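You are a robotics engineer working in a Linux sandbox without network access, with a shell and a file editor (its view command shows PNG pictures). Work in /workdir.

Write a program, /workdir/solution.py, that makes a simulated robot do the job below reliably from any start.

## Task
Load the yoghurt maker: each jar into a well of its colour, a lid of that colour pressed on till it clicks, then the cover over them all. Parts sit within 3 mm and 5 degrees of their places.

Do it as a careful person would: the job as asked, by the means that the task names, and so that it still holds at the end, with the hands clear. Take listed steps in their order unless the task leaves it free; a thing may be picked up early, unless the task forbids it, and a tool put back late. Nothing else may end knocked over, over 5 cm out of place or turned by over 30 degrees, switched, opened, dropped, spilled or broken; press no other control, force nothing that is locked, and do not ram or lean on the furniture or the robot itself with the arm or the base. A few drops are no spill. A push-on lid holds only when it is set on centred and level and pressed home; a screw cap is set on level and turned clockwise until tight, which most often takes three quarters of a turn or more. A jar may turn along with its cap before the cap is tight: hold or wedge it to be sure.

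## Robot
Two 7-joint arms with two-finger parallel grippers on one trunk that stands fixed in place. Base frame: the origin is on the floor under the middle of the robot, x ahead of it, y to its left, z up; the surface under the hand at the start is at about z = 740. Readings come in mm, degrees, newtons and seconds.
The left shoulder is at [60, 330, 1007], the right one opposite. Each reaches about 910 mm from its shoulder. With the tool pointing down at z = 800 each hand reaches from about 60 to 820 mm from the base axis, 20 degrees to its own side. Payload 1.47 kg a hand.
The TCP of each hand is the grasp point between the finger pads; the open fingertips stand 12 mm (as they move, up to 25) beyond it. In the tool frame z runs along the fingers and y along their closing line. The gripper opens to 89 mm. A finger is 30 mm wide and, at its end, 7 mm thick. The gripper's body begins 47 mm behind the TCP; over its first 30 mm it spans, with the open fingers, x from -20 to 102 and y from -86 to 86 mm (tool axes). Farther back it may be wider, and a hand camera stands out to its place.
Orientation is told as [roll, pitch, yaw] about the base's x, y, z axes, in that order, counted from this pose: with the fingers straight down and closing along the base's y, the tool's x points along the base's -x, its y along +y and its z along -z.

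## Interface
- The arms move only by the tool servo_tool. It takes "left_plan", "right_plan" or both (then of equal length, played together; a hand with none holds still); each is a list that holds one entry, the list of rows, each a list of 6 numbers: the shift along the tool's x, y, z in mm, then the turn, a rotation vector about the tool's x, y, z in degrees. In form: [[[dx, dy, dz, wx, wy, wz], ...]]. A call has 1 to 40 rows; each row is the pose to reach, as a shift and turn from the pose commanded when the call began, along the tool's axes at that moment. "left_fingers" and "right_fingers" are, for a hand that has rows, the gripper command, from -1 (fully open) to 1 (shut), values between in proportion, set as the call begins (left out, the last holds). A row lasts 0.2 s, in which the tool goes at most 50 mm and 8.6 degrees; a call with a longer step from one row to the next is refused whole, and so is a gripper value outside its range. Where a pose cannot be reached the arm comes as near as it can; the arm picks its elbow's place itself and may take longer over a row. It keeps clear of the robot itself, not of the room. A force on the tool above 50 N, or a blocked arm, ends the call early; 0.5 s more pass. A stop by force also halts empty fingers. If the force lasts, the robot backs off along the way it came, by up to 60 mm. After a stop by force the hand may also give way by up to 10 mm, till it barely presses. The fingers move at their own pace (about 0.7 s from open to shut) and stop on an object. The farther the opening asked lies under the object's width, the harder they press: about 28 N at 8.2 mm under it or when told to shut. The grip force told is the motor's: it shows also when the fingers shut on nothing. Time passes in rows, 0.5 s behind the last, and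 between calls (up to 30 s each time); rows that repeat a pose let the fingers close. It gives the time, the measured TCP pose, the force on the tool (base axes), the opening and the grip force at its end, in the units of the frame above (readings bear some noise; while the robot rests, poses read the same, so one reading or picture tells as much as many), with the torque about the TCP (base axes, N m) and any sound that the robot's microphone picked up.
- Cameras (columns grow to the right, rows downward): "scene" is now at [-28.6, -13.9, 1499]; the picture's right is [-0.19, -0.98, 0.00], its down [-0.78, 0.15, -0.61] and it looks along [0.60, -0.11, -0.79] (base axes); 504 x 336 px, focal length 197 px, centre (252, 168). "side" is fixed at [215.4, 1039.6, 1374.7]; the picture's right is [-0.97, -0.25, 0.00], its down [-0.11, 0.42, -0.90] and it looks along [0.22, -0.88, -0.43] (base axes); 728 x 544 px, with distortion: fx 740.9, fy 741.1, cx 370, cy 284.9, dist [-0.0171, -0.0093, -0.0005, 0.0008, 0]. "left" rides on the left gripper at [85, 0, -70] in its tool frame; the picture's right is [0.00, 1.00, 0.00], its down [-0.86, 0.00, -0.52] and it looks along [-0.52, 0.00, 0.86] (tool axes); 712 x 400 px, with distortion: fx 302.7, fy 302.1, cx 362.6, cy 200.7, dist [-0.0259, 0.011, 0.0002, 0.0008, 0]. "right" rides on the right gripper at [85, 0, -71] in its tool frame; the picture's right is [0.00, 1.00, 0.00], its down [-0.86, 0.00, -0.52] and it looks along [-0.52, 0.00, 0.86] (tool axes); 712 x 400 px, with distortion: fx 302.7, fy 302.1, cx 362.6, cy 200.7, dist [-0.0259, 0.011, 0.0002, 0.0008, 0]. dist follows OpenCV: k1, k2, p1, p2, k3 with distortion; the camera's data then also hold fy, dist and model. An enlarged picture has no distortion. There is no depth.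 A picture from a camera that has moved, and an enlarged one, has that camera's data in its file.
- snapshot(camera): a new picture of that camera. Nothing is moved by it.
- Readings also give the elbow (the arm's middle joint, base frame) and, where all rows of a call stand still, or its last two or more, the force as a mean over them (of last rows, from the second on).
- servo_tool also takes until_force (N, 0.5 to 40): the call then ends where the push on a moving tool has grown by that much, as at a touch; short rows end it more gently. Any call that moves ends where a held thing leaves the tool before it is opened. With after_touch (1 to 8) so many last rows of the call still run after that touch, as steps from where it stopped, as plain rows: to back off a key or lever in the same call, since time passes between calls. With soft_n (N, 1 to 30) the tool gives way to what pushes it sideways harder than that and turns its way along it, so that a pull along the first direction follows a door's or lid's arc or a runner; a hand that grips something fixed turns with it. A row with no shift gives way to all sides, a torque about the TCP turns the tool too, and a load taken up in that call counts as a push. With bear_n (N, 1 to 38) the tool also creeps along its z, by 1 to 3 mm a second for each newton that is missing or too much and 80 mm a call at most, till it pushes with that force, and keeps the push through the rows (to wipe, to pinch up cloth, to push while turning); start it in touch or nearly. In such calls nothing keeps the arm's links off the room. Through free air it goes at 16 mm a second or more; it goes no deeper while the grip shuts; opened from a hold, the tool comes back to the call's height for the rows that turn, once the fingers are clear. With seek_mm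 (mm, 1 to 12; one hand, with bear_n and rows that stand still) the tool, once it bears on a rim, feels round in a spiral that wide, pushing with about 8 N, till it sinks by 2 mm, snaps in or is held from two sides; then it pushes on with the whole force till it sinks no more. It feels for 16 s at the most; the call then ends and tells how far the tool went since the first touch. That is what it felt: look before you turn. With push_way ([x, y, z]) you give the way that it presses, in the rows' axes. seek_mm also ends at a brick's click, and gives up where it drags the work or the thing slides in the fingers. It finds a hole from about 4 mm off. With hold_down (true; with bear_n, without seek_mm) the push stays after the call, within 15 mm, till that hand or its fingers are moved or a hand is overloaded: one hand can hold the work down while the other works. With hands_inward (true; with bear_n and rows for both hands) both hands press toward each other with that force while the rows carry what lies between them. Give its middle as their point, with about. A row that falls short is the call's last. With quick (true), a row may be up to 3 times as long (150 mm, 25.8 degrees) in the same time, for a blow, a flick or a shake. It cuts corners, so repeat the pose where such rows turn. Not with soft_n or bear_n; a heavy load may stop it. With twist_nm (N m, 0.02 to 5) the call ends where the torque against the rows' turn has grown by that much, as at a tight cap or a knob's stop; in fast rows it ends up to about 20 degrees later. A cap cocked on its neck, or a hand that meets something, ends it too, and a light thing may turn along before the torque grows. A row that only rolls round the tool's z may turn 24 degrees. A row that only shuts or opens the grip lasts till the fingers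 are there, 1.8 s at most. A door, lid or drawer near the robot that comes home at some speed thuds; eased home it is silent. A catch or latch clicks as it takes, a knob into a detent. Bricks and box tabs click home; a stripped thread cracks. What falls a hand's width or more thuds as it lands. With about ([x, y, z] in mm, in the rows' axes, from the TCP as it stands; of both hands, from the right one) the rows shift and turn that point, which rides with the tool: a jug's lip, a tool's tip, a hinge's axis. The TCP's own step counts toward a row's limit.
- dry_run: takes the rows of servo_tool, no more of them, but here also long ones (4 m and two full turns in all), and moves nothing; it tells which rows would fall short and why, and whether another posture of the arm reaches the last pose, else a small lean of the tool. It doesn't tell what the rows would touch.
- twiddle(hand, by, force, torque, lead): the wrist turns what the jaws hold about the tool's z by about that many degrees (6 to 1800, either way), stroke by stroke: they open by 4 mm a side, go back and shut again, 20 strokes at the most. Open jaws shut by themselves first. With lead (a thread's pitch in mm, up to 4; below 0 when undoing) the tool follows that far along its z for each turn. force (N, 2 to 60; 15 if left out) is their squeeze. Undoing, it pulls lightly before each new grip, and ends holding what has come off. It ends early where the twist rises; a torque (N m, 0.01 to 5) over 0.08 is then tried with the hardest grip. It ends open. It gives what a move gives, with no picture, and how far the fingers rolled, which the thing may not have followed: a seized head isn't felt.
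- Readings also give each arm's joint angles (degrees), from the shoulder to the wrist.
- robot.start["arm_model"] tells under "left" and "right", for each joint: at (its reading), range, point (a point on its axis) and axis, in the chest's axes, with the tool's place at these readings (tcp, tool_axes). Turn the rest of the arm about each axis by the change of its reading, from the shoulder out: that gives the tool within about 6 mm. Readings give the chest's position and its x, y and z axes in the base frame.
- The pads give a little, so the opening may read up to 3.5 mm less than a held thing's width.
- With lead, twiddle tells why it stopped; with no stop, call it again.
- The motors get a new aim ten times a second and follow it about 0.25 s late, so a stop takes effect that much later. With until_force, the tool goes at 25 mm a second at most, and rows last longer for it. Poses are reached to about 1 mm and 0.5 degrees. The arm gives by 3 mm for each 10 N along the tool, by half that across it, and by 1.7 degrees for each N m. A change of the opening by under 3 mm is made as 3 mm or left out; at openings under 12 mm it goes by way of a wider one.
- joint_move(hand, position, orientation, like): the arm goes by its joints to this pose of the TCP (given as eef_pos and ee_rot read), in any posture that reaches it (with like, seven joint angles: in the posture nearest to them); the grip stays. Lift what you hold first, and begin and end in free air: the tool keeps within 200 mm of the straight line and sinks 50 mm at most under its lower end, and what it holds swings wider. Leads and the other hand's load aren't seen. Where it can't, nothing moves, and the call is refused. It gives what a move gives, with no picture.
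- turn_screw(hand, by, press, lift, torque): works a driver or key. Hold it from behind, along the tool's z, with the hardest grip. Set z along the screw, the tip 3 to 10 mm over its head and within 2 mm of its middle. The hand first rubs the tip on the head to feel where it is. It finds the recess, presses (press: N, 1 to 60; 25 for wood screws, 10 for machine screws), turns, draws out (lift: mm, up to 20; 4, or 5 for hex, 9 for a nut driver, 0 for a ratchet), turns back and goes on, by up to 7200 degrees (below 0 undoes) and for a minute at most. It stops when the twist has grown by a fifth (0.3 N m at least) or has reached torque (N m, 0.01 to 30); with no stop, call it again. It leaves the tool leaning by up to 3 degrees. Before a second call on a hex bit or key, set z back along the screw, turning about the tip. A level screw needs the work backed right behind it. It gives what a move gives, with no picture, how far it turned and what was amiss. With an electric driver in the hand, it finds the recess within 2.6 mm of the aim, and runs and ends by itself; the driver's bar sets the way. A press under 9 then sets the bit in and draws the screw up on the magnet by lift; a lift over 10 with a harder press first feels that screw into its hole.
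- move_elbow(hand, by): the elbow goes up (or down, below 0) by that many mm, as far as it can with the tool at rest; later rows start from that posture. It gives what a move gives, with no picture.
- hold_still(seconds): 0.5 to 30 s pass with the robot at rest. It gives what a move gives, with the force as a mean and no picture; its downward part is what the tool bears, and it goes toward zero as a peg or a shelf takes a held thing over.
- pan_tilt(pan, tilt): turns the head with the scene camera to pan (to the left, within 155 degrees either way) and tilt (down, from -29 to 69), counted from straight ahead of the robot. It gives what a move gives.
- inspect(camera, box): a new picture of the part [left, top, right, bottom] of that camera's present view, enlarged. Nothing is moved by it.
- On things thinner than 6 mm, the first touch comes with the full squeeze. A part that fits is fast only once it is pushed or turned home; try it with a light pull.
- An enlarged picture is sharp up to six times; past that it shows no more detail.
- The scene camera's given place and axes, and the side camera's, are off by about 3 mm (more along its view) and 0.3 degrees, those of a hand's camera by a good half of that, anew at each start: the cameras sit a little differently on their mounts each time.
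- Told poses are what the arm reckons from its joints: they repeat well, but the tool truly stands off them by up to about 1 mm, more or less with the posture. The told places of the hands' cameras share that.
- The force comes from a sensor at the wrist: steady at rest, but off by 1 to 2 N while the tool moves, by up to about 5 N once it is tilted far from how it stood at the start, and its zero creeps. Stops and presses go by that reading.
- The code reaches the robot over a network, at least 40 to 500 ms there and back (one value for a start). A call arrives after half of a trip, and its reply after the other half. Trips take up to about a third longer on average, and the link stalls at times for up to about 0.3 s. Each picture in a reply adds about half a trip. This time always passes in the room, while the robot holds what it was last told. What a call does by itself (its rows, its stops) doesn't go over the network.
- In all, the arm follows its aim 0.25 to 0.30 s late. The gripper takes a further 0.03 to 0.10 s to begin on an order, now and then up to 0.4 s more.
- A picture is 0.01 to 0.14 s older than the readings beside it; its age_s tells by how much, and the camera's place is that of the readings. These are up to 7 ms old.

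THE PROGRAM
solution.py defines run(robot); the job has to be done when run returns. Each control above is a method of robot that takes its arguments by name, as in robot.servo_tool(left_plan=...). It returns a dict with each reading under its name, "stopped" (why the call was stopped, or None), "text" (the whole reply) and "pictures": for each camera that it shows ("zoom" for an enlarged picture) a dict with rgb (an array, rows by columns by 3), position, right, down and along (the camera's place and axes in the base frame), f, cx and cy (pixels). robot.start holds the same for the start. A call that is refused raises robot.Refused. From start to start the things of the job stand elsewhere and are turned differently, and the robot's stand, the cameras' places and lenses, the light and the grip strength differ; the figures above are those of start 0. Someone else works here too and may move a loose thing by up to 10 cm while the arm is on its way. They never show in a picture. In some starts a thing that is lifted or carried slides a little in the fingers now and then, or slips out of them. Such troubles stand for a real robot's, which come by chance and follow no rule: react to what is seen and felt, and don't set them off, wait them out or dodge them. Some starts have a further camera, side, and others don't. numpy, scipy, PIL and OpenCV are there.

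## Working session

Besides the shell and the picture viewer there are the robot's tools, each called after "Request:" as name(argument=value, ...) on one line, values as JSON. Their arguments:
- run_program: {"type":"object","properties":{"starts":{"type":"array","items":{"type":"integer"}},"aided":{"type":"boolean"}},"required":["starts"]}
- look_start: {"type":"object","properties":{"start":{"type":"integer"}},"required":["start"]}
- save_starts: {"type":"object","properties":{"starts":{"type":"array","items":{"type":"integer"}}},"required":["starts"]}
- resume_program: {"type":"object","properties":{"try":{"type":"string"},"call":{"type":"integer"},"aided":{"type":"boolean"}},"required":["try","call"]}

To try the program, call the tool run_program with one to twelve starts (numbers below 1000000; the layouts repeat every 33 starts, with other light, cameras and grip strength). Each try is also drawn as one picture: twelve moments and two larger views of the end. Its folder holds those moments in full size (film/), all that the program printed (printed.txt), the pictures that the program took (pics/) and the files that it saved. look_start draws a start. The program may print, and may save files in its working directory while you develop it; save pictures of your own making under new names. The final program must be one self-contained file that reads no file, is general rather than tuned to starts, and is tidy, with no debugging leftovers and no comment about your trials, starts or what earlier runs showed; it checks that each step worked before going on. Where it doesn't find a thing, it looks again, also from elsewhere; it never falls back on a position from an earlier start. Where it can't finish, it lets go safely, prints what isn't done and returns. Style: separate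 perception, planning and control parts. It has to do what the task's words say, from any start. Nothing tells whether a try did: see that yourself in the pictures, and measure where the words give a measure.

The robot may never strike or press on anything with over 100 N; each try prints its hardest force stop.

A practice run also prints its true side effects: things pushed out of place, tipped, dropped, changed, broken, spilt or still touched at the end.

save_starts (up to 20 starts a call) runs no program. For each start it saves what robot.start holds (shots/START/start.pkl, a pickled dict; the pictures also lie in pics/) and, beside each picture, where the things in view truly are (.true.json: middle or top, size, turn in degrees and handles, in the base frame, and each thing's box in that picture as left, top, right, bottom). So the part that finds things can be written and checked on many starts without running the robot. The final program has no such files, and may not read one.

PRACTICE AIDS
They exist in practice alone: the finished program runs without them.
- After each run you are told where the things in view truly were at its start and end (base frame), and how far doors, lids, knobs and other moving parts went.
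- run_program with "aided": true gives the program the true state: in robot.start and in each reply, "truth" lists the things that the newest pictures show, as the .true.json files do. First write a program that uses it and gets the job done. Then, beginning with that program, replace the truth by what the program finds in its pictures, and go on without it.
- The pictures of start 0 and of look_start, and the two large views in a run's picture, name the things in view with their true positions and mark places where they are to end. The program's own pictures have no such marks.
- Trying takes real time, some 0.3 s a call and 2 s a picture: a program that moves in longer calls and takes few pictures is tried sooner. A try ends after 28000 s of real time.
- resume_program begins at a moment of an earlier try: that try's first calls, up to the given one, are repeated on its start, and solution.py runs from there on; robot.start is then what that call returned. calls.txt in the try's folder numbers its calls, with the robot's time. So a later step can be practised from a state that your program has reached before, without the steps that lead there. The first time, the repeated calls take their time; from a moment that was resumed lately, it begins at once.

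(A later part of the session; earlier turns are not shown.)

```bash
cd /workdir && cat dev/build.sh && wc -l src/*.py && cat src/0_model.py src/1a_view.py
```

```text
cd /workdir; cat src/0*.py src/1*.py src/2*.py src/3*.py > solution.py; [ "$1" = final ] || cat dev/rec.py >> solution.py; python3 -m py_compile solution.py && wc -l solution.py
  273 src/0_model.py
  330 src/1a_view.py
  161 src/1b_find.py
   52 src/1c_room.py
  287 src/2_planning.py
  114 src/3a_arm.py
  293 src/3b_job.py
 1510 total
"""Load the yoghurt maker: jars into the wells of their colour, lids on, cover over all.

The file has four parts: the model of the parts and the hand, perception (pictures to
positions), planning (positions to grasps and routes) and control (moves and their checks).
Lengths are in mm, angles in degrees, forces in N, all in the robot's base frame.
"""
import copy
import functools
import itertools
from collections import Counter
from dataclasses import dataclass, field

import cv2
import numpy as np
from scipy import ndimage
from scipy.spatial import ConvexHull
from scipy.spatial.transform import Rotation

# ======================================================================================
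# Model: the parts, the hand and what is known of the table
# ======================================================================================

UP = np.array([0.0, 0.0, 1.0])
SIDES = ("left", "right")
COLOURS = ("red", "yellow", "blue")
NOMINAL_TABLE_Z = 740.0

# Heights count from a part's own underside.
JAR_R, JAR_H = 26.0, 64.0
MOUTH_R = 21.4
LABEL_R, LABEL_LOW, LABEL_HIGH = 26.05, 18.05, 41.95
YOGHURT_R, YOGHURT_LOW, YOGHURT_H = 23.3, 3.0, 49.85
LID_R, LID_H, LID_BEVEL = 27.8, 14.7, 1.3
LID_SEAT = 53.3                      # a closed lid's underside over its jar's underside
COVER_R, COVER_H = 115.0, 87.0
KNOB_R, KNOB_H, KNOB_BEVEL = 16.0, 112.0, 3.5
MAKER_R, LEDGE_H = 118.0, 30.0       # the cover stands on the ledge
DECK_R, DECK_H = 110.0, 38.0         # the jars stand on the deck
WELLS, WELL_CIRCLE_R = 7, 75.0
RIM_INNER_R, RIM_OUTER_R, RIM_H, RIM_BEVEL = 26.9, 30.8, 50.2, 2.1

RADIUS = {"jar": JAR_R, "lid": LID_R, "cover": COVER_R}
HEIGHT = {"jar": JAR_H, "lid": LID_H, "cover": KNOB_H}
GRIP_WIDTH = {"jar": 2 * JAR_R, "lid": 2 * LID_R, "cover": 2 * KNOB_R}
APPROACH_GAP = {"jar": 13.0, "lid": 13.0, "cover": 20.0}   # opening beyond the grip width
RELEASE_GAP = 8.0

FULL_OPENING = 88.8
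FINGER_HALF_WIDTH, FINGER_CORNER_R = 16.3, 4.0


def level(angle):
    """Horizontal unit vector(s) at that angle from the x axis."""
    a = np.radians(angle)
    return np.stack([np.cos(a), np.sin(a), np.zeros_like(a)], axis=-1)


def unit(v):
    return v / (np.linalg.norm(v, axis=-1, keepdims=True) + 1e-12)


def flat_distance(a, b):
    return np.linalg.norm(np.asarray(a)[..., :2] - np.asarray(b)[..., :2], axis=-1)


def wrapped(angle):
    return (angle + 180) % 360 - 180


def bearing(vector):
    return np.degrees(np.arctan2(vector[1], vector[0]))


def leaning(heading, lean):
    """The unit vector that leans from the vertical toward that heading."""
    return np.sin(np.radians(lean)) * level(heading) + np.cos(np.radians(lean)) * UP


def attitude(heading, tilt):
    """Tool axes (as columns) with a level closing line.

    The camera's side of the hand faces `heading`; the fingers lean that way by `tilt`.
    """
    heading, tilt = np.broadcast_arrays(np.asarray(heading, float), np.radians(tilt))
    ahead, cos, sin = level(heading), np.cos(tilt)[..., None], np.sin(tilt)[..., None]
    x, z = cos * ahead + sin * UP, sin * ahead - cos * UP
    return np.stack([x, np.cross(z, x), z], axis=-1)


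def fingertip(opening):
    """How far the fingertips stand beyond the TCP: the linkage extends them as they shut."""
    across = 35.47 - (FULL_OPENING - opening) / 2
    return np.sqrt(55.0 ** 2 - across ** 2) - 29.95


def finger_boxes(opening):
    """The fingers and their linkage as boxes (low corner, high corner) in the tool frame."""
    pad, tip = opening / 2, fingertip(opening)
    parts = [(FINGER_HALF_WIDTH, pad, pad + 7, tip - 42, tip),
             (8.5, pad + 7, pad + 13, tip - 42, tip - 10),
             (18.0, pad - 3, pad + 21, tip - 56, tip - 42),
             (15.0, pad + 21, pad + 32, tip - 70, tip - 49),
             (15.0, pad + 32, pad + 42, tip - 78, tip - 59)]
    boxes = []
    for half, inner, outer, back, front in parts:
        boxes.append(((-half, inner, back), (half, outer, front)))
        boxes.append(((-half, -outer, back), (half, -inner, front)))
    return np.array(boxes)


@dataclass(eq=False)
class Part:
    """A jar, a lid or the cover. `base` is the middle of its underside, `up` leads to its top."""
    kind: str
    colour: str
    base: np.ndarray
    up: np.ndarray = field(default_factory=UP.copy)
    times_staged: int = 0
    setbacks: int = 0

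    def __str__(self):
        return f"{self.colour} {self.kind}".strip()

    @staticmethod
    def resting(kind, colour, spot, up):
        """The part as it rests over that spot of the table: upright, lying or upside down."""
        centre = spot + (RADIUS[kind] if abs(up[2]) < 0.5 else HEIGHT[kind] / 2) * UP
        return Part(kind, colour, centre - HEIGHT[kind] / 2 * up, up)

    @property
    def upright(self):
        return self.up[2] > 0.5

    @property
    def lying(self):
        return abs(self.up[2]) < 0.5

    @property
    def centre(self):
        return self.base + HEIGHT[self.kind] / 2 * self.up

    @property
    def spot(self):
        """The middle of its footprint."""
        return self.centre - (RADIUS[self.kind] if self.lying else HEIGHT[self.kind] / 2) * UP

    @property
    def axes(self):
        return Rotation.align_vectors(self.up, UP)[0].as_matrix()

    def columns(self):
        """Upright cylinders (x, y, radius, bottom, top) that enclose it."""
        (x, y, z), radius, height = self.spot, RADIUS[self.kind], HEIGHT[self.kind]
        if self.kind == "cover":
            return [(x, y, COVER_R, z, z + COVER_H), (x, y, KNOB_R, z, z + KNOB_H)]
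        if self.lying:
            return [(x, y, np.hypot(radius, height / 2), z, z + 2 * radius)]
        return [(x, y, radius, z, z + height)]


@dataclass(eq=False)
class Seat:
    """A place in the maker for one part; `well` is None for the cover's."""
    kind: str
    colour: str
    well: int
    filled: bool = False
    offset: np.ndarray = field(default_factory=lambda: np.zeros(3))   # play in the well

    def __str__(self):
        return self.kind if self.well is None else f"{self.colour} {self.kind} of well {self.well}"


@dataclass
class Grip:
    """A part in the fingers. Its base is at `offset` in the tool frame, and it stands upright
    when the hand has that `tilt`. It is taken at `heading`, toward which it then has that `lean`."""
    part: Part
    offset: np.ndarray
    tilt: float
    heading: float
    lean: float = 0.0

    @property
    def axes(self):
        """The part's axes in the tool frame."""
        return attitude(0, self.tilt).T

    def pose(self, base, heading, lean=0.0):
        """The hand's pose [x, y, z, heading, tilt] that puts the part's base there."""
        tilt = wrapped(self.tilt - lean)
        return np.array([*(base - attitude(heading, tilt) @ self.offset), heading, tilt])


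class Maker:
    def __init__(self, base, yaw, colours):
        self.base, self.yaw, self.colours = np.array(base, float), yaw, list(colours)
        self.seats = {kind: [Seat(kind, c, i) for i, c in enumerate(colours)]
                      for kind in ("jar", "lid")}
        self.seats["cover"] = [Seat("cover", "", None)]

    def well(self, index):
        """The middle of a well's floor."""
        return self.base + WELL_CIRCLE_R * level(self.yaw + index * 360 / WELLS) + DECK_H * UP

    def place(self, seat):
        """Where the underside of the part in that seat belongs."""
        if seat.kind == "cover":
            return self.base + LEDGE_H * UP
        jar = self.well(seat.well) + self.seats["jar"][seat.well].offset
        return jar if seat.kind == "jar" else jar + LID_SEAT * UP

    def part_in(self, seat):
        return Part(seat.kind, seat.colour, self.place(seat))

    def vacant(self, kind):
        """Seats of that kind that can take a part now."""
        return [s for s in self.seats[kind] if not s.filled
                and (kind != "lid" or self.seats["jar"][s.well].filled)]

    def contents(self):
        return [self.part_in(s) for seats in self.seats.values() for s in seats if s.filled]

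    def columns(self):
        x, y, z = self.base
        return [(x, y, MAKER_R, z, z + LEDGE_H), (x, y, DECK_R, z, z + RIM_H)]


@dataclass
class World:
    maker: Maker
    loose: list                      # parts that still lie about
    room: object = None              # the obstacles that aren't part of the job
    known_table: list = field(default_factory=list)   # spots where parts were seen standing

    @property
    def table_z(self):
        return self.maker.base[2]

    def columns(self, without=()):
        parts = [p for p in self.loose if p not in without] + self.maker.contents()
        return np.array(self.maker.columns() + [c for p in parts for c in p.columns()])

    def missing(self):
        """(kind, colour) of the parts that are neither in the maker nor known to lie about."""
        wanted = Counter((s.kind, s.colour) for seats in self.maker.seats.values() for s in seats if not s.filled)
        return list((wanted - Counter((p.kind, p.colour) for p in self.loose)).elements())

    def take_over(self, earlier):
        """Keep what an earlier look at the table has taught."""
        self.known_table = [self.maker.base] + [part.spot for part in self.loose]
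        if earlier:
            self.room = earlier.room
            self.known_table += earlier.known_table
            for part, old in itertools.product(self.loose, earlier.loose):
                if part.kind == old.kind and flat_distance(part.spot, old.spot) < 20:
                    part.times_staged, part.setbacks = old.times_staged, old.setbacks


class Room:
    """Heights of the furniture and other things round the job, and distances from them."""

    def __init__(self, corner, cell, heights, table_z):
        self.cell = cell
        self.origin = np.array([*corner, table_z])
        levels = table_z + cell * np.arange(int(450 / cell))
        free = levels > heights[..., None]
        self.distance = (ndimage.distance_transform_edt(free).astype(np.float32) * cell
                         if not free.all() else np.full(free.shape, 1e3, np.float32))

    def clearance(self, points):
        index = np.moveaxis((points - self.origin) / self.cell, -1, 0)
        return ndimage.map_coordinates(self.distance, index, order=1, mode="nearest")


# ======================================================================================
# Perception: from pictures to the places of the parts and the heights of the room
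# ======================================================================================

# Weights of R, G and B that make a surface stand out from what lies round it. Where that
# depends on the light ("any"), every change of colour counts.
SIGNAL = {"red": (1, -1, 0), "yellow": (0.5, 0.5, -1), "blue": (-1, 0, 1),
          "pale": (0.6, 0.4, 0), "dark": (-0.4, -0.4, -0.2), "any": (0, 0, 0)}
PALE = len(COLOURS)                  # the channel of View.tints that follows the colours
EDGE_STEP, EDGE_BLUR, LEAST_EDGE = 0.5, 0.9, 2.0       # pixels, pixels, grey levels a pixel


def ramp(value, low, high):
    return np.clip((value - low) / (high - low), 0, 1)


def remap(image, pixels, outside=0):
    """The image at these (column, row) places, of any array shape."""
    flat = pixels.reshape(-1, 2).astype(np.float32)
    padded = np.resize(flat, (len(flat) // 512 + 1, 512, 2))
    values = cv2.remap(image, padded, None, cv2.INTER_LINEAR, borderValue=(outside,) * 4)
    return values.reshape(-1, *image.shape[2:])[:len(flat)].reshape(pixels.shape[:-1] + image.shape[2:])


def picture_axes(picture):
    """The camera's right, down and along, as rows."""
    return Rotation.from_matrix([picture["right"], picture["down"], picture["along"]]).as_matrix()


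class Camera:
    """How a camera sits on its hand: as told, and how far it truly is from there (`shift`)."""

    def __init__(self, picture, tool_position, tool_axes):
        self.place = (picture["position"] - tool_position) @ tool_axes
        self.turn = picture_axes(picture) @ tool_axes
        self.shift = np.zeros(3)

    def calibrate(self, pictures):
        """Find the shift from where the fully open fingers show in these pictures."""
        errors = []
        for view in (View(picture, self, None) for picture in pictures):
            fit = fit_outline([view], finger_outline, view.tool_position, view.tool_axes,
                              (7.5, 7.5, 10.5), 4 * view.tool_axes.T)
            if fit.holds(0.8):
                errors.append((view.tool_position - fit.origin) @ view.tool_axes)
        if errors:
            self.shift = self.shift + np.median(errors, axis=0)


class View:
    """A picture from a hand's camera; the fingers, standing at `opening`, are masked out."""

    def __init__(self, picture, camera, opening):
        self.rgb, self.opening = np.asarray(picture["rgb"], np.float32), opening
        self.axes = picture_axes(picture)
        self.tool_axes = self.axes.T @ camera.turn
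        self.tool_position = picture["position"] - self.tool_axes @ camera.place
        self.eye = picture["position"] + self.tool_axes @ camera.shift
        self.focal = np.array([picture["f"], picture.get("fy", picture["f"])])
        self.centre = np.array([picture["cx"], picture["cy"]]) - 0.5
        self.distortion = np.array(picture.get("dist", np.zeros(5)), float)

    def project(self, points):
        local = (points - self.eye) @ self.axes.T
        x, y = np.moveaxis(np.clip(local[..., :2] / np.maximum(local[..., 2:], 1), -2.5, 2.5), -1, 0)
        k1, k2, p1, p2, k3 = self.distortion
        square = np.minimum(x * x + y * y, 2.5)
        radial = 1 + square * (k1 + square * (k2 + square * k3))
        bent = np.stack([x * radial + 2 * p1 * x * y + p2 * (square + 2 * x * x),
                         y * radial + 2 * p2 * x * y + p1 * (square + 2 * y * y)], axis=-1)
        return bent * self.focal + self.centre

    def from_tool(self, points):
        return self.tool_position + points @ self.tool_axes.T

    def clear(self):
        """1 where the picture shows the room, 0 on the fingers and along the border."""
        mask = np.zeros(self.rgb.shape[:2], np.uint8)
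        mask[4:-4, 4:-4] = 1
        for box in finger_boxes(self.opening) if self.opening else ():
            corners = self.project(self.from_tool(np.array(list(itertools.product(*box.T)))))
            cv2.fillConvexPoly(mask, cv2.convexHull(np.round(corners).astype(np.int32)), 0)
        return cv2.erode(mask, np.ones((5, 5))).astype(np.float32)

    def tints(self, table):
        """How red, yellow, blue and pale each pixel is against the table at these points, 0 to 1."""
        r, g, b = np.moveaxis(np.log(cv2.GaussianBlur(self.rgb, (0, 0), 1.0) + 8), -1, 0)
        layers = np.dstack([r - g, b - g, r])
        seen = table[self.sees(table)]
        usual = remap(layers, self.project(seen)) if len(seen) > 30 else layers.reshape(-1, 3)
        warm, cool, bright = np.moveaxis(layers - np.median(usual, axis=0), -1, 0)
        return np.dstack([ramp(warm - 0.4 * abs(cool), 0.16, 0.3),
                          ramp(-cool - 0.5 * abs(warm) - 0.3 * np.maximum(warm + cool, 0), 0.05, 0.12),
                          ramp(np.minimum(cool - warm, 3 * cool), 0.07, 0.16),
                          ramp(bright, -0.05, 0.25)]).astype(np.float32)

    def sees(self, points, columns=()):
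        """Which points lie in the clear part of the picture and behind none of the columns."""
        pixels = self.project(points)
        framed = ((pixels > 6) & (pixels < np.array(self.rgb.shape[1::-1]) - 7)).all(axis=1)
        between_pads = abs((points - self.tool_position) @ self.tool_axes[:, 1]) < (self.opening or 0) / 2 - 1
        seen = (remap(self.clear, pixels) > 0.99) | (framed & between_pads)
        rays = self.eye - points
        for x, y, radius, bottom, top in columns:
            start, end = (np.clip((z - points[:, 2]) / rays[:, 2], 0, 1) for z in (bottom, top))
            to_axis = (x, y) - points[:, :2]
            nearest = (to_axis * rays[:, :2]).sum(axis=1) / ((rays[:, :2] ** 2).sum(axis=1) + 1e-9)
            miss = to_axis - np.clip(nearest, start, end)[:, None] * rays[:, :2]
            seen &= (end <= start) | (np.linalg.norm(miss, axis=1) > radius + 1)
        return seen

    def edge_slopes(self, edges, reach):
        """For each edge point its pixel, its inward normal and the signal's slope along that."""
        pixels = self.project(edges.points)
        normals = unit(self.project(edges.points + 0.1 * edges.tangents) - pixels)[:, ::-1] * (1, -1)
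        inward = self.project(edges.points + 0.1 * edges.inward) - pixels
        normals *= np.sign((inward * normals).sum(axis=1))[:, None]
        count = int(np.ceil(reach / EDGE_STEP)) + 4
        steps = np.arange(-count, count + 1) * EDGE_STEP
        lines = pixels[:, None] + steps[:, None] * normals[:, None]
        sideways = normals[:, None, ::-1] * (1, -1)
        colour = sum(remap(self.rgb, lines + k * sideways) for k in (-1, 0, 1)) / 3
        rise = ndimage.gaussian_filter1d(colour, EDGE_BLUR / EDGE_STEP, 1, order=1, mode="nearest") / EDGE_STEP
        slopes = np.where(edges.signals.any(axis=1)[:, None], (rise * edges.signals[:, None]).sum(axis=-1),
                          np.sqrt((rise ** 2).mean(axis=-1)))
        return pixels, normals, steps, slopes


# ---- Outlines: the edges that a thing shows to an eye, in the thing's own frame ----

@dataclass
class Edges:
    """Points on edges. The signal rises from a point toward its `inward` side."""
    points: np.ndarray
    tangents: np.ndarray
    inward: np.ndarray
    signals: np.ndarray

    @staticmethod
    def of(points, tangents, inward, surface):
        return Edges(*np.broadcast_arrays(points, tangents, inward, np.array(SIGNAL[surface], float)))

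    @staticmethod
    def joined(several):
        return Edges(*(np.vstack(arrays) for arrays in zip(*(vars(e).values() for e in several))))

    def __getitem__(self, keep):
        return Edges(*(array[keep] for array in vars(self).values()))

    def placed(self, origin, axes):
        return Edges(origin + self.points @ axes.T, self.tangents @ axes.T, self.inward @ axes.T, self.signals)


def circle(eye, radius, height, facing, inward, surface, middle=0.0, count=60):
    """The stretch of a level circle whose outside faces the eye by a cosine within `facing`.

    `inward` is (outward, upward): the way into the surface from that circle.
    """
    out = level(np.arange(count) * 360 / count)
    points = middle + radius * out + height * UP
    cosine = (unit(eye - points) * out).sum(axis=1)
    edges = Edges.of(points, np.cross(UP, out), inward[0] * out + inward[1] * UP, surface)
    return edges[(cosine > facing[0]) & (cosine < facing[1])]


def flanks(eye, radius, low, high, surface):
    """The two sides of an upright cylinder, if the eye sees it obliquely."""
    across = np.hypot(*eye[:2])
    heights = np.linspace(low, high, 6 if across > 0.3 * abs(eye[2]) + radius else 0)
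    spread = np.degrees(np.arccos(min(radius / across, 1)))
    out = level(bearing(eye) + np.repeat([-spread, spread], len(heights)))
    return Edges.of(radius * out + np.tile(heights, 2)[:, None] * UP, UP, -out, surface)


def passing(eye, edges, height):
    """How far from the axis the rays to these edge points pass that height."""
    rays = edges.points - eye
    return flat_distance(eye + rays * (height - eye[2]) / rays[:, 2:], (0, 0))


NEAR, FAR, ALL_ROUND = (0.1, 1), (-1, -0.02), (-1, 1)
CLOSE = 260.0                        # within this distance the finer edges show


def jar_outline(colour, eye, setting):
    across, over = np.hypot(*eye[:2]), eye[2] - YOGHURT_H
    edges = [circle(eye, LABEL_R, LABEL_HIGH, NEAR, (0, -1), colour),
             flanks(eye, LABEL_R, LABEL_LOW + 3, LABEL_HIGH - 3, colour)]
    if setting != "in well":
        edges.append(circle(eye, LABEL_R, LABEL_LOW, NEAR, (0, 1), colour))
    if setting == "toppled" or over < 0.3 * across:         # the yoghurt shows from the side
        edges.append(circle(eye, YOGHURT_R + 0.5, YOGHURT_H, (0.4, 1), (0, -1), "pale"))
        edges.append(circle(eye, YOGHURT_R + 0.5, YOGHURT_LOW, (0.4, 1), (0, 1), "pale"))
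    elif np.linalg.norm(eye) > CLOSE:
        edges.append(circle(eye, YOGHURT_R, YOGHURT_H, FAR, (-1, 0), "pale"))
    else:                                                   # the glass mirrors it up to the mouth
        top = circle(eye, YOGHURT_R, YOGHURT_H, ALL_ROUND, (-1, 0), "pale")
        mouth = circle(eye, MOUTH_R, JAR_H, (-1 if across < 32 else -0.35, 1), (-1, 0), "pale")
        edges += [circle(eye, YOGHURT_R, YOGHURT_H, (-1, -0.2), (-1, 0), "any"),
                  mouth[passing(eye, mouth, YOGHURT_H) > YOGHURT_R + 0.8],
                  top[(passing(eye, top, JAR_H) > MOUTH_R + 0.5) & (across < 48)]]
    return edges


def lid_outline(colour, eye, setting):
    edges = [circle(eye, LID_R, LID_H - 0.5, FAR, (-1, 0), colour),
             circle(eye, LID_R, 0.3, NEAR, (0, 1), colour)]
    if np.linalg.norm(eye) < CLOSE:
        edges.append(circle(eye, LID_R, LID_H - 1, (0.25, 1), (0, 1), "any"))
    return edges


def cover_outline(colour, eye, setting):
    return [circle(eye, COVER_R, 0, ALL_ROUND, (-1, 0), "dark", count=120),
            circle(eye, KNOB_R - 1, KNOB_H - 2, FAR, (-1, 0), "pale", count=40),
            flanks(eye, KNOB_R, COVER_H + 4, KNOB_H - 5, "pale")]


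def outline(part, setting=""):
    """The part's edges as a function of the eye's place."""
    edges = {"jar": jar_outline, "lid": lid_outline, "cover": cover_outline}[part.kind]
    return lambda eye: Edges.joined(edges(part.colour, eye, setting or ("" if part.upright else "toppled")))


def rim_outline(maker, eye):
    """The coloured rims of the wells, in the maker's frame."""
    several = []
    middles = WELL_CIRCLE_R * level(np.arange(WELLS) * 360 / WELLS)
    for middle, seat in zip(middles, maker.seats["jar"]):
        arcs = [(RIM_OUTER_R, RIM_H, FAR, (-1, 0)), (RIM_OUTER_R, DECK_H + 0.3, NEAR, (0, 1))]
        if not seat.filled:
            arcs += [(RIM_INNER_R, RIM_H - RIM_BEVEL, NEAR, (1, 0)), (RIM_INNER_R, DECK_H + 0.4, (-1, -0.1), (0, 1))]
        edges = Edges.joined([circle(eye, *arc, seat.colour, middle, 40) for arc in arcs])
        nearest = np.sort(flat_distance(edges.points[:, None], middles), axis=1)
        several.append(edges[nearest[:, 1] > RIM_OUTER_R + 6])
    return Edges.joined(several)


def finger_outline(eye):
    """Edges of the fully open fingers, in the tool frame."""
    pad = FULL_OPENING / 2
    lines = [((16, pad + 3.3, 8.7), (16, pad + 6.1, 8.7), (0, 0, -1)),
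             ((-11, pad, 10.6), (11, pad, 10.6), (0, 1, 0)),
             ((-15, pad, 7), (-15, pad, -20), (0, 1, 0)),
             ((16, pad + 6.43, 9), (16, pad + 6.43, -2), (0, -1, 0)),
             ((16, pad + 7.25, -8), (16, pad + 7.25, -20), (0, -1, 0))]
    return Edges.joined([Edges.of(np.linspace(start, end, 12), unit(end - start), inward, "dark")
                         for start, end, inward in np.vstack([lines, np.multiply(lines, (1, -1, 1))])])


# ---- Fitting outlines to pictures ----

@dataclass
class Fit:
    origin: np.ndarray
    axes: np.ndarray
    support: float                   # the share of the visible outline that the pictures bear out
    count: int                       # the number of outline points that they bear out

    def holds(self, support=0.5, count=16):
        return self.support >= support and self.count >= count


def fit_outline(views, shape, origin, axes, search, shifts, turns=(), columns=()):
    """Move a thing till its outline, shape(eye), lies on the edges in the views.

    `shifts` and `turns` are its freedoms: vectors as long as it may be expected to be off, in
    mm and degrees. `search` tells how many mm it is first searched for along each shift.
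    """
    shifts, turns = np.array(shifts, float), np.radians(np.reshape(turns, (-1, 3)))
    state, result = np.zeros(len(shifts) + len(turns)), Fit(origin, axes, 0.0, 0)

    def measure(reach_mm, reach_pixels):
        """For each view: how its edge points move with each freedom, and the slopes across them."""
        for view in views:
            edges = shape((view.eye - result.origin) @ result.axes).placed(result.origin, result.axes)
            edges = edges[view.sees(edges.points, columns)]
            if len(edges.points) < 5:
                continue
            scale = view.focal[0] / np.median((edges.points - view.eye) @ view.axes[2])
            pixels, normals, steps, slopes = view.edge_slopes(edges, reach_pixels + reach_mm * scale)
            moves = [*shifts, *(np.cross(turn, edges.points - result.origin) for turn in turns)]
            rates = [((view.project(edges.points + 0.01 * m) - pixels) * normals).sum(axis=1) for m in moves]
            yield 100 * np.array(rates).T, steps, slopes, scale

    def apply(change):
        state[:] += change
        result.origin = origin + state[:len(shifts)] @ shifts
        result.axes = Rotation.from_rotvec(state[len(shifts):] @ turns).as_matrix() @ axes

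    spans = [0.75 * np.arange(-int(mm / 0.75), int(mm / 0.75) + 1) for mm in search]
    grid = np.array(list(itertools.product(*spans))) / np.linalg.norm(shifts, axis=1)
    merit = -1e-3 * (grid ** 2).sum(axis=1)
    for rates, steps, slopes, scale in measure(np.linalg.norm(search), 1):
        strength = ndimage.maximum_filter1d(np.sqrt(np.clip(slopes - 1, 0, 16)), 1 + 2 * int(1 + 0.5 * scale))
        index = np.clip(np.round((rates[:, :len(shifts)] @ grid.T - steps[0]) / EDGE_STEP), 0, len(steps) - 1)
        merit += np.take_along_axis(strength, index.astype(int), axis=1).sum(axis=0)
    apply(np.pad(grid[merit.argmax()], (0, len(turns))))

    for reach in (1.5, 0.8, 0.5):
        found = [(rates, *strongest(steps, slopes), np.full(len(rates), 0.4 + 0.15 * scale))
                 for rates, steps, slopes, scale in measure(reach, 1)]
        if not found:
            break
        rates, offsets, strengths, scatter = (np.concatenate(column) for column in zip(*found))
        trust = ramp(strengths, LEAST_EDGE, 3 * LEAST_EDGE) / scatter ** 2
        change = np.zeros_like(state)
        for softness in (4, 2, 1, 1, 1):
            weights = trust / (1 + ((offsets - rates @ change) / (softness * scatter)) ** 2) ** 2
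            change = np.linalg.solve(rates.T * weights @ rates + PRIOR_WEIGHT * np.eye(len(state)),
                                     rates.T * weights @ offsets - PRIOR_WEIGHT * state)
        apply(change)
        borne_out = (strengths > LEAST_EDGE) & (abs(offsets - rates @ change) < 2 * scatter)
        result.support, result.count = borne_out.mean(), borne_out.sum()
    return result


PRIOR_WEIGHT = 4.0                   # neighbouring edge points err alike, so they count for less


def strongest(steps, slopes):
    """Where each row of slopes has its highest peak, to a fraction of a step, and how high."""
    before, at, after = slopes[:, 2:-4], slopes[:, 3:-3], slopes[:, 4:-2]
    peaks = np.where((at >= before) & (at > after), at, 0)
    best = np.arange(len(slopes)), peaks.argmax(axis=1)
    fraction = (before - after)[best] / (2 * (before - 2 * at + after)[best] - 1e-9)
    return steps[best[1] + 3] + EDGE_STEP * np.clip(fraction, -0.5, 0.5), peaks[best]
```

```bash
cd /workdir && cat src/1b_find.py src/1c_room.py
```

```text
def fit_part(views, part, columns=(), search=7.5, rise=3.0, setting=""):
    """Refine the place of a part at rest; its height may be off by `rise`."""
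    return fit_outline(views, outline(part, setting), part.base, part.axes, (search, search, 0),
                       np.diag([8, 8, rise]), [20 * UP] if part.lying else [], columns)


def fit_grip(view, grip, sag=0.0, swing=None):
    """Refine where a held part sits. It can slide down between the pads and swing about them:
    the fit starts from that `sag` and, if one is given, fits the `swing` too."""
    x, y, z = view.tool_axes.T
    turn = Rotation.from_rotvec((swing or 0) * y, degrees=True).as_matrix()
    pivot = view.from_tool(np.array([0, 0, fingertip(view.opening)]))
    base = pivot + turn @ (view.from_tool(grip.offset) - pivot) - sag * UP
    return fit_outline([view], outline(grip.part), base, turn @ view.tool_axes @ grip.axes, (3, 1.5, 2.3),
                       (5 * x, 2 * y, 5 * z), [] if swing is None else [6 * y])


def refit_grip(view, grip):
    """Bring the grip up to date; returns whether the view bears it out."""
    fit = fit_grip(view, grip)
    for sag, swing in [(4, None), (8, None), (12, None), (-4, None), (0, 0), (0, -8), (0, 8), (0, -16), (0, 16)]:
        if fit.holds(0.88):
            break
        other = fit_grip(view, grip, sag, swing)
        if other.support > fit.support + (0.05 if swing is None else 0.1):
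            fit = other
    if fit.holds(0.45):
        up = fit.axes[:, 2] @ view.tool_axes
        grip.tilt = np.degrees(np.arctan2(up[0], -up[2]))
        grip.offset = (fit.origin - view.tool_position) @ view.tool_axes
    return fit.holds(0.45)


def refit_maker(views, maker, columns=(), search=6.0):
    """Bring the maker's place up to date; returns whether the views bear it out."""
    columns = [*columns, *(p.columns()[0] for p in maker.contents() if p.kind != "cover")]
    axes = Rotation.from_euler("z", maker.yaw, degrees=True).as_matrix()
    fit = fit_outline(views, lambda eye: rim_outline(maker, eye), maker.base, axes, (search, search, 0),
                      np.diag([8, 8, 3]), 3 * UP, columns)
    if fit.holds(0.4, 25):
        maker.base = fit.origin
        maker.yaw += Rotation.from_matrix(fit.axes @ axes.T).as_rotvec(degrees=True)[2]
    return fit.holds(0.4, 25)


def refit_jar(views, maker, seat, columns=()):
    """Bring a seated jar's place in its well up to date; returns whether the views bear it out."""
    jar = maker.part_in(seat)
    others = [p.columns()[0] for p in maker.contents() if flat_distance(p.base, jar.base) > 1]
    fit = fit_part(views, jar, [*columns, *others], 3, 0.5, "in well")
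    offset = (fit.origin - maker.well(seat.well)) * (1, 1, 0)
    seen = fit.holds(0.5, 12) and np.linalg.norm(offset) < 3
    if seen:
        seat.offset = offset
    return seen


# ---- Finding things on the table ----

CELL = 3.0
TABLE_GRID = np.moveaxis(np.mgrid[270:1020:CELL, -720:450:CELL, 0:1], 0, -1)[:, :, 0]


class Overhead:
    """The views' tints laid over each other on level planes: what lies in a plane coincides."""

    def __init__(self, views, table):
        self.views, self.table_z = views, table[0, 2]
        self.tints = [view.tints(table) for view in views]
        self.plane = functools.lru_cache(maxsize=None)(self.plane)

    def plane(self, height):
        total, weight = 0, 0.3
        for view, tints in zip(self.views, self.tints):
            pixels = view.project(TABLE_GRID + (self.table_z + height) * UP)
            clear = remap(view.clear, pixels)[..., None]
            total, weight = total + clear * remap(tints, pixels), weight + clear
        return total / weight

    def mean(self, height, inner, outer):
        """The mean tints in a ring round each cell."""
        span = np.arange(-int(outer / CELL), int(outer / CELL) + 1) * CELL
        distance = np.hypot(span[:, None], span)
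        ring = ((distance >= inner) & (distance <= outer)).astype(np.float32)
        return cv2.filter2D(self.plane(height), -1, ring / ring.sum())

    def evidence(self, kind, raised=0.0):
        """For each cell and colour, how much it looks as if such a thing stood there."""
        if kind == "rim":
            found = self.mean(RIM_H - 3, RIM_INNER_R - 1, RIM_OUTER_R + 1) - self.mean(RIM_H - 3, 0, 18)
        elif kind == "lid":
            top = raised + LID_H - 2
            found = self.mean(top, 0, LID_R - 3) - 0.8 * self.mean(top, LID_R + 5, LID_R + 12)
        elif kind == "jar":
            top = raised + YOGHURT_H
            pale = self.mean(top, 0, YOGHURT_R - 2) - self.mean(top, YOGHURT_R + 5, YOGHURT_R + 12)
            label = self.mean(raised + (LABEL_LOW + LABEL_HIGH) / 2, LABEL_R - 4, LABEL_R + 3)
            found = pale[..., PALE:] * ramp(label, 0.0, 0.25) + 0.2 * label
        else:
            pale = self.mean(KNOB_H, 0, KNOB_R - 2) - self.mean(KNOB_H, KNOB_R + 4, KNOB_R + 14)
            return pale[..., PALE:]
        return found[..., :PALE]

    def peaks(self, evidence, least, most):
        """The best local peaks, as (point on the table, channel, evidence)."""
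        best = evidence.max(axis=-1)
        cells = np.argwhere((best == ndimage.maximum_filter(best, 11)) & (best > least))
        cells = sorted(map(tuple, cells), key=lambda cell: -best[cell])[:most]
        return [(TABLE_GRID[cell] + self.table_z * UP, evidence[cell].argmax(), best[cell]) for cell in cells]


def find_maker(views, known=None):
    """The maker, or None. `known` is the maker as last seen, which tells what is in it."""
    table_z = known.base[2] if known else NOMINAL_TABLE_Z
    overhead = Overhead(views, TABLE_GRID[::8, ::8].reshape(-1, 3) + table_z * UP)
    rims = overhead.evidence("rim")
    wells, yaws = [rims.max(axis=-1)] * WELLS, np.arange(0, 360 / WELLS, 2.5)
    if known:
        inside = {"jar": overhead.evidence("jar", DECK_H), "lid": overhead.evidence("lid", DECK_H + LID_SEAT)}
        wells, yaws = [rims[..., COLOURS.index(c)] for c in known.colours], known.yaw + np.arange(-180, 180, 2.5)
        for kind, evidence in inside.items():
            for seat in known.seats[kind]:
                if seat.filled:
                    wells[seat.well] = evidence[..., COLOURS.index(seat.colour)]
    best = (0.0,)
    for yaw in yaws:
        steps = np.round(WELL_CIRCLE_R / CELL * level(yaw + np.arange(WELLS) * 360 / WELLS)[:, :2]).astype(int)
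        score = sum(np.roll(well, -step, (0, 1)) for well, step in zip(wells, steps)) / WELLS
        cell = np.unravel_index(score.argmax(), score.shape)
        if score[cell] > best[0]:
            best = score[cell], cell, yaw, (cell + steps) % score.shape
    if best[0] < 0.2:
        return None
    _, cell, yaw, cells = best
    maker = copy.deepcopy(known) if known else Maker(np.zeros(3), 0, [COLOURS[rims[tuple(c)].argmax()] for c in cells])
    maker.base, maker.yaw = TABLE_GRID[cell] + table_z * UP, yaw
    return maker if refit_maker(views, maker) else None


def find_parts(views, maker):
    """The jars, lids and covers that stand on the table, the surest first."""
    around = np.vstack([maker.base + radius * level(np.arange(0, 360, 3.0)) for radius in (140, 170, 200)])
    overhead = Overhead(views, around)
    columns = maker.columns() + [p.columns()[0] for p in maker.contents()]
    candidates = []
    for kind, least_support in (("jar", 0.33), ("lid", 0.4), ("cover", 0.2)):
        evidence = overhead.evidence(kind)
        evidence[flat_distance(TABLE_GRID, maker.base) < MAKER_R + RADIUS[kind] - 12] = 0
        for base, channel, strength in overhead.peaks(evidence, 0.35, 4 if kind == "cover" else 14):
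            part = Part(kind, "" if kind == "cover" else COLOURS[channel], base)
            fit = fit_part(views, part, columns, 8, 0.5)
            part.base = np.array([*fit.origin[:2], base[2]])
            if fit.holds(least_support, 30) and strength * fit.support > 0.6 * least_support:
                candidates.append((strength * fit.support / least_support, part))
    parts = []
    for _, part in sorted(candidates, key=lambda candidate: -candidate[0]):
        if all(flat_distance(part.base, p.base) > RADIUS[part.kind] + RADIUS[p.kind] - 12 for p in parts):
            parts.append(part)
    return parts


# ---- The room: heights from pairs of views ----

ROOM_CORNER, ROOM_CELL, ROOM_SHAPE = (200.0, -800.0), 5.0, (200, 290)


def stereo_points(first, second):
    """Points on the textured surfaces that both views show."""
    if (second.eye - first.eye) @ first.axes[0] < 0:
        first, second = second, first
    baseline = np.linalg.norm(second.eye - first.eye)
    right = (second.eye - first.eye) / baseline
    down = unit(np.cross(first.axes[2], right))
    focal, most = 180.0, 16 * int(baseline / 16)          # so nothing nearer than 180 mm is found
    rows, columns = np.mgrid[-120:120, -215 - most:215]
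    rays = (columns[..., None] * right + rows[..., None] * down) / focal + np.cross(right, down)
    images, masks = [], []
    for view in (first, second):
        pixels = view.project(view.eye + 500 * rays)
        grey = cv2.GaussianBlur(view.rgb.mean(axis=2), (0, 0), 0.8)
        images.append(remap(grey * 150 / np.median(grey), pixels))
        masks.append(remap(view.clear, pixels) > 0.99)
    matcher = cv2.StereoSGBM_create(0, most, 5, P1=200, P2=1600, disp12MaxDiff=1, uniquenessRatio=12,
                                    speckleWindowSize=120, speckleRange=2, mode=cv2.STEREO_SGBM_MODE_HH)
    disparity = matcher.compute(*(np.clip(0.8 * image, 0, 255).astype(np.uint8) for image in images)) / 16
    there = np.dstack([columns - columns.min() - disparity, rows - rows.min()])
    slopes = [cv2.Sobel(image, -1, 1, 0) / 8 for image in (images[0], remap(images[1], there))]
    energy, other, shared = (cv2.blur(a * b, (9, 9)) for a, b in (slopes[:1] * 2, slopes[1:] * 2, slopes))
    good = (disparity > 4) & masks[0] & (remap(np.float32(masks[1]), there) > 0.99)
    good &= (energy > 1.0) & (shared > 0.7 * np.sqrt(abs(energy * other)))
    good = cv2.morphologyEx(np.uint8(good), cv2.MORPH_OPEN, np.ones((3, 3))) > 0
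    return first.eye + rays[good] * (focal * baseline / disparity[good])[:, None]


def map_room(pairs, world):
    """The heights of what stands round the job; the job's own things are left out."""
    points = np.vstack([stereo_points(*pair) for pair in pairs])
    points = points[points[:, 2] > world.table_z + 22]
    points = points[column_gaps(points, world.columns()).min(axis=1) > 18]
    cells = np.round((points[:, :2] - ROOM_CORNER) / ROOM_CELL).astype(int)
    inside = ((cells >= 0) & (cells < ROOM_SHAPE)).all(axis=1)
    heights = np.zeros(ROOM_SHAPE)
    np.maximum.at(heights, tuple(cells[inside].T), points[inside, 2])
    heights = ndimage.grey_opening(ndimage.grey_closing(heights, 2), 3)
    patches, _ = ndimage.label(heights > 0)
    heights[np.bincount(patches.ravel())[patches] < 80] = 0         # specks are mismatches
    heights = np.maximum.accumulate(ndimage.grey_closing(heights, 9), axis=0)   # hidden counts as filled
    for x, y, *_ in world.columns():
        i, j = np.round(((x, y) - np.array(ROOM_CORNER)) / ROOM_CELL).astype(int)
        heights[max(i - 4, 0):i + 5, max(j - 4, 0):j + 5] = 0
    return Room(ROOM_CORNER, ROOM_CELL, heights, world.table_z)
```

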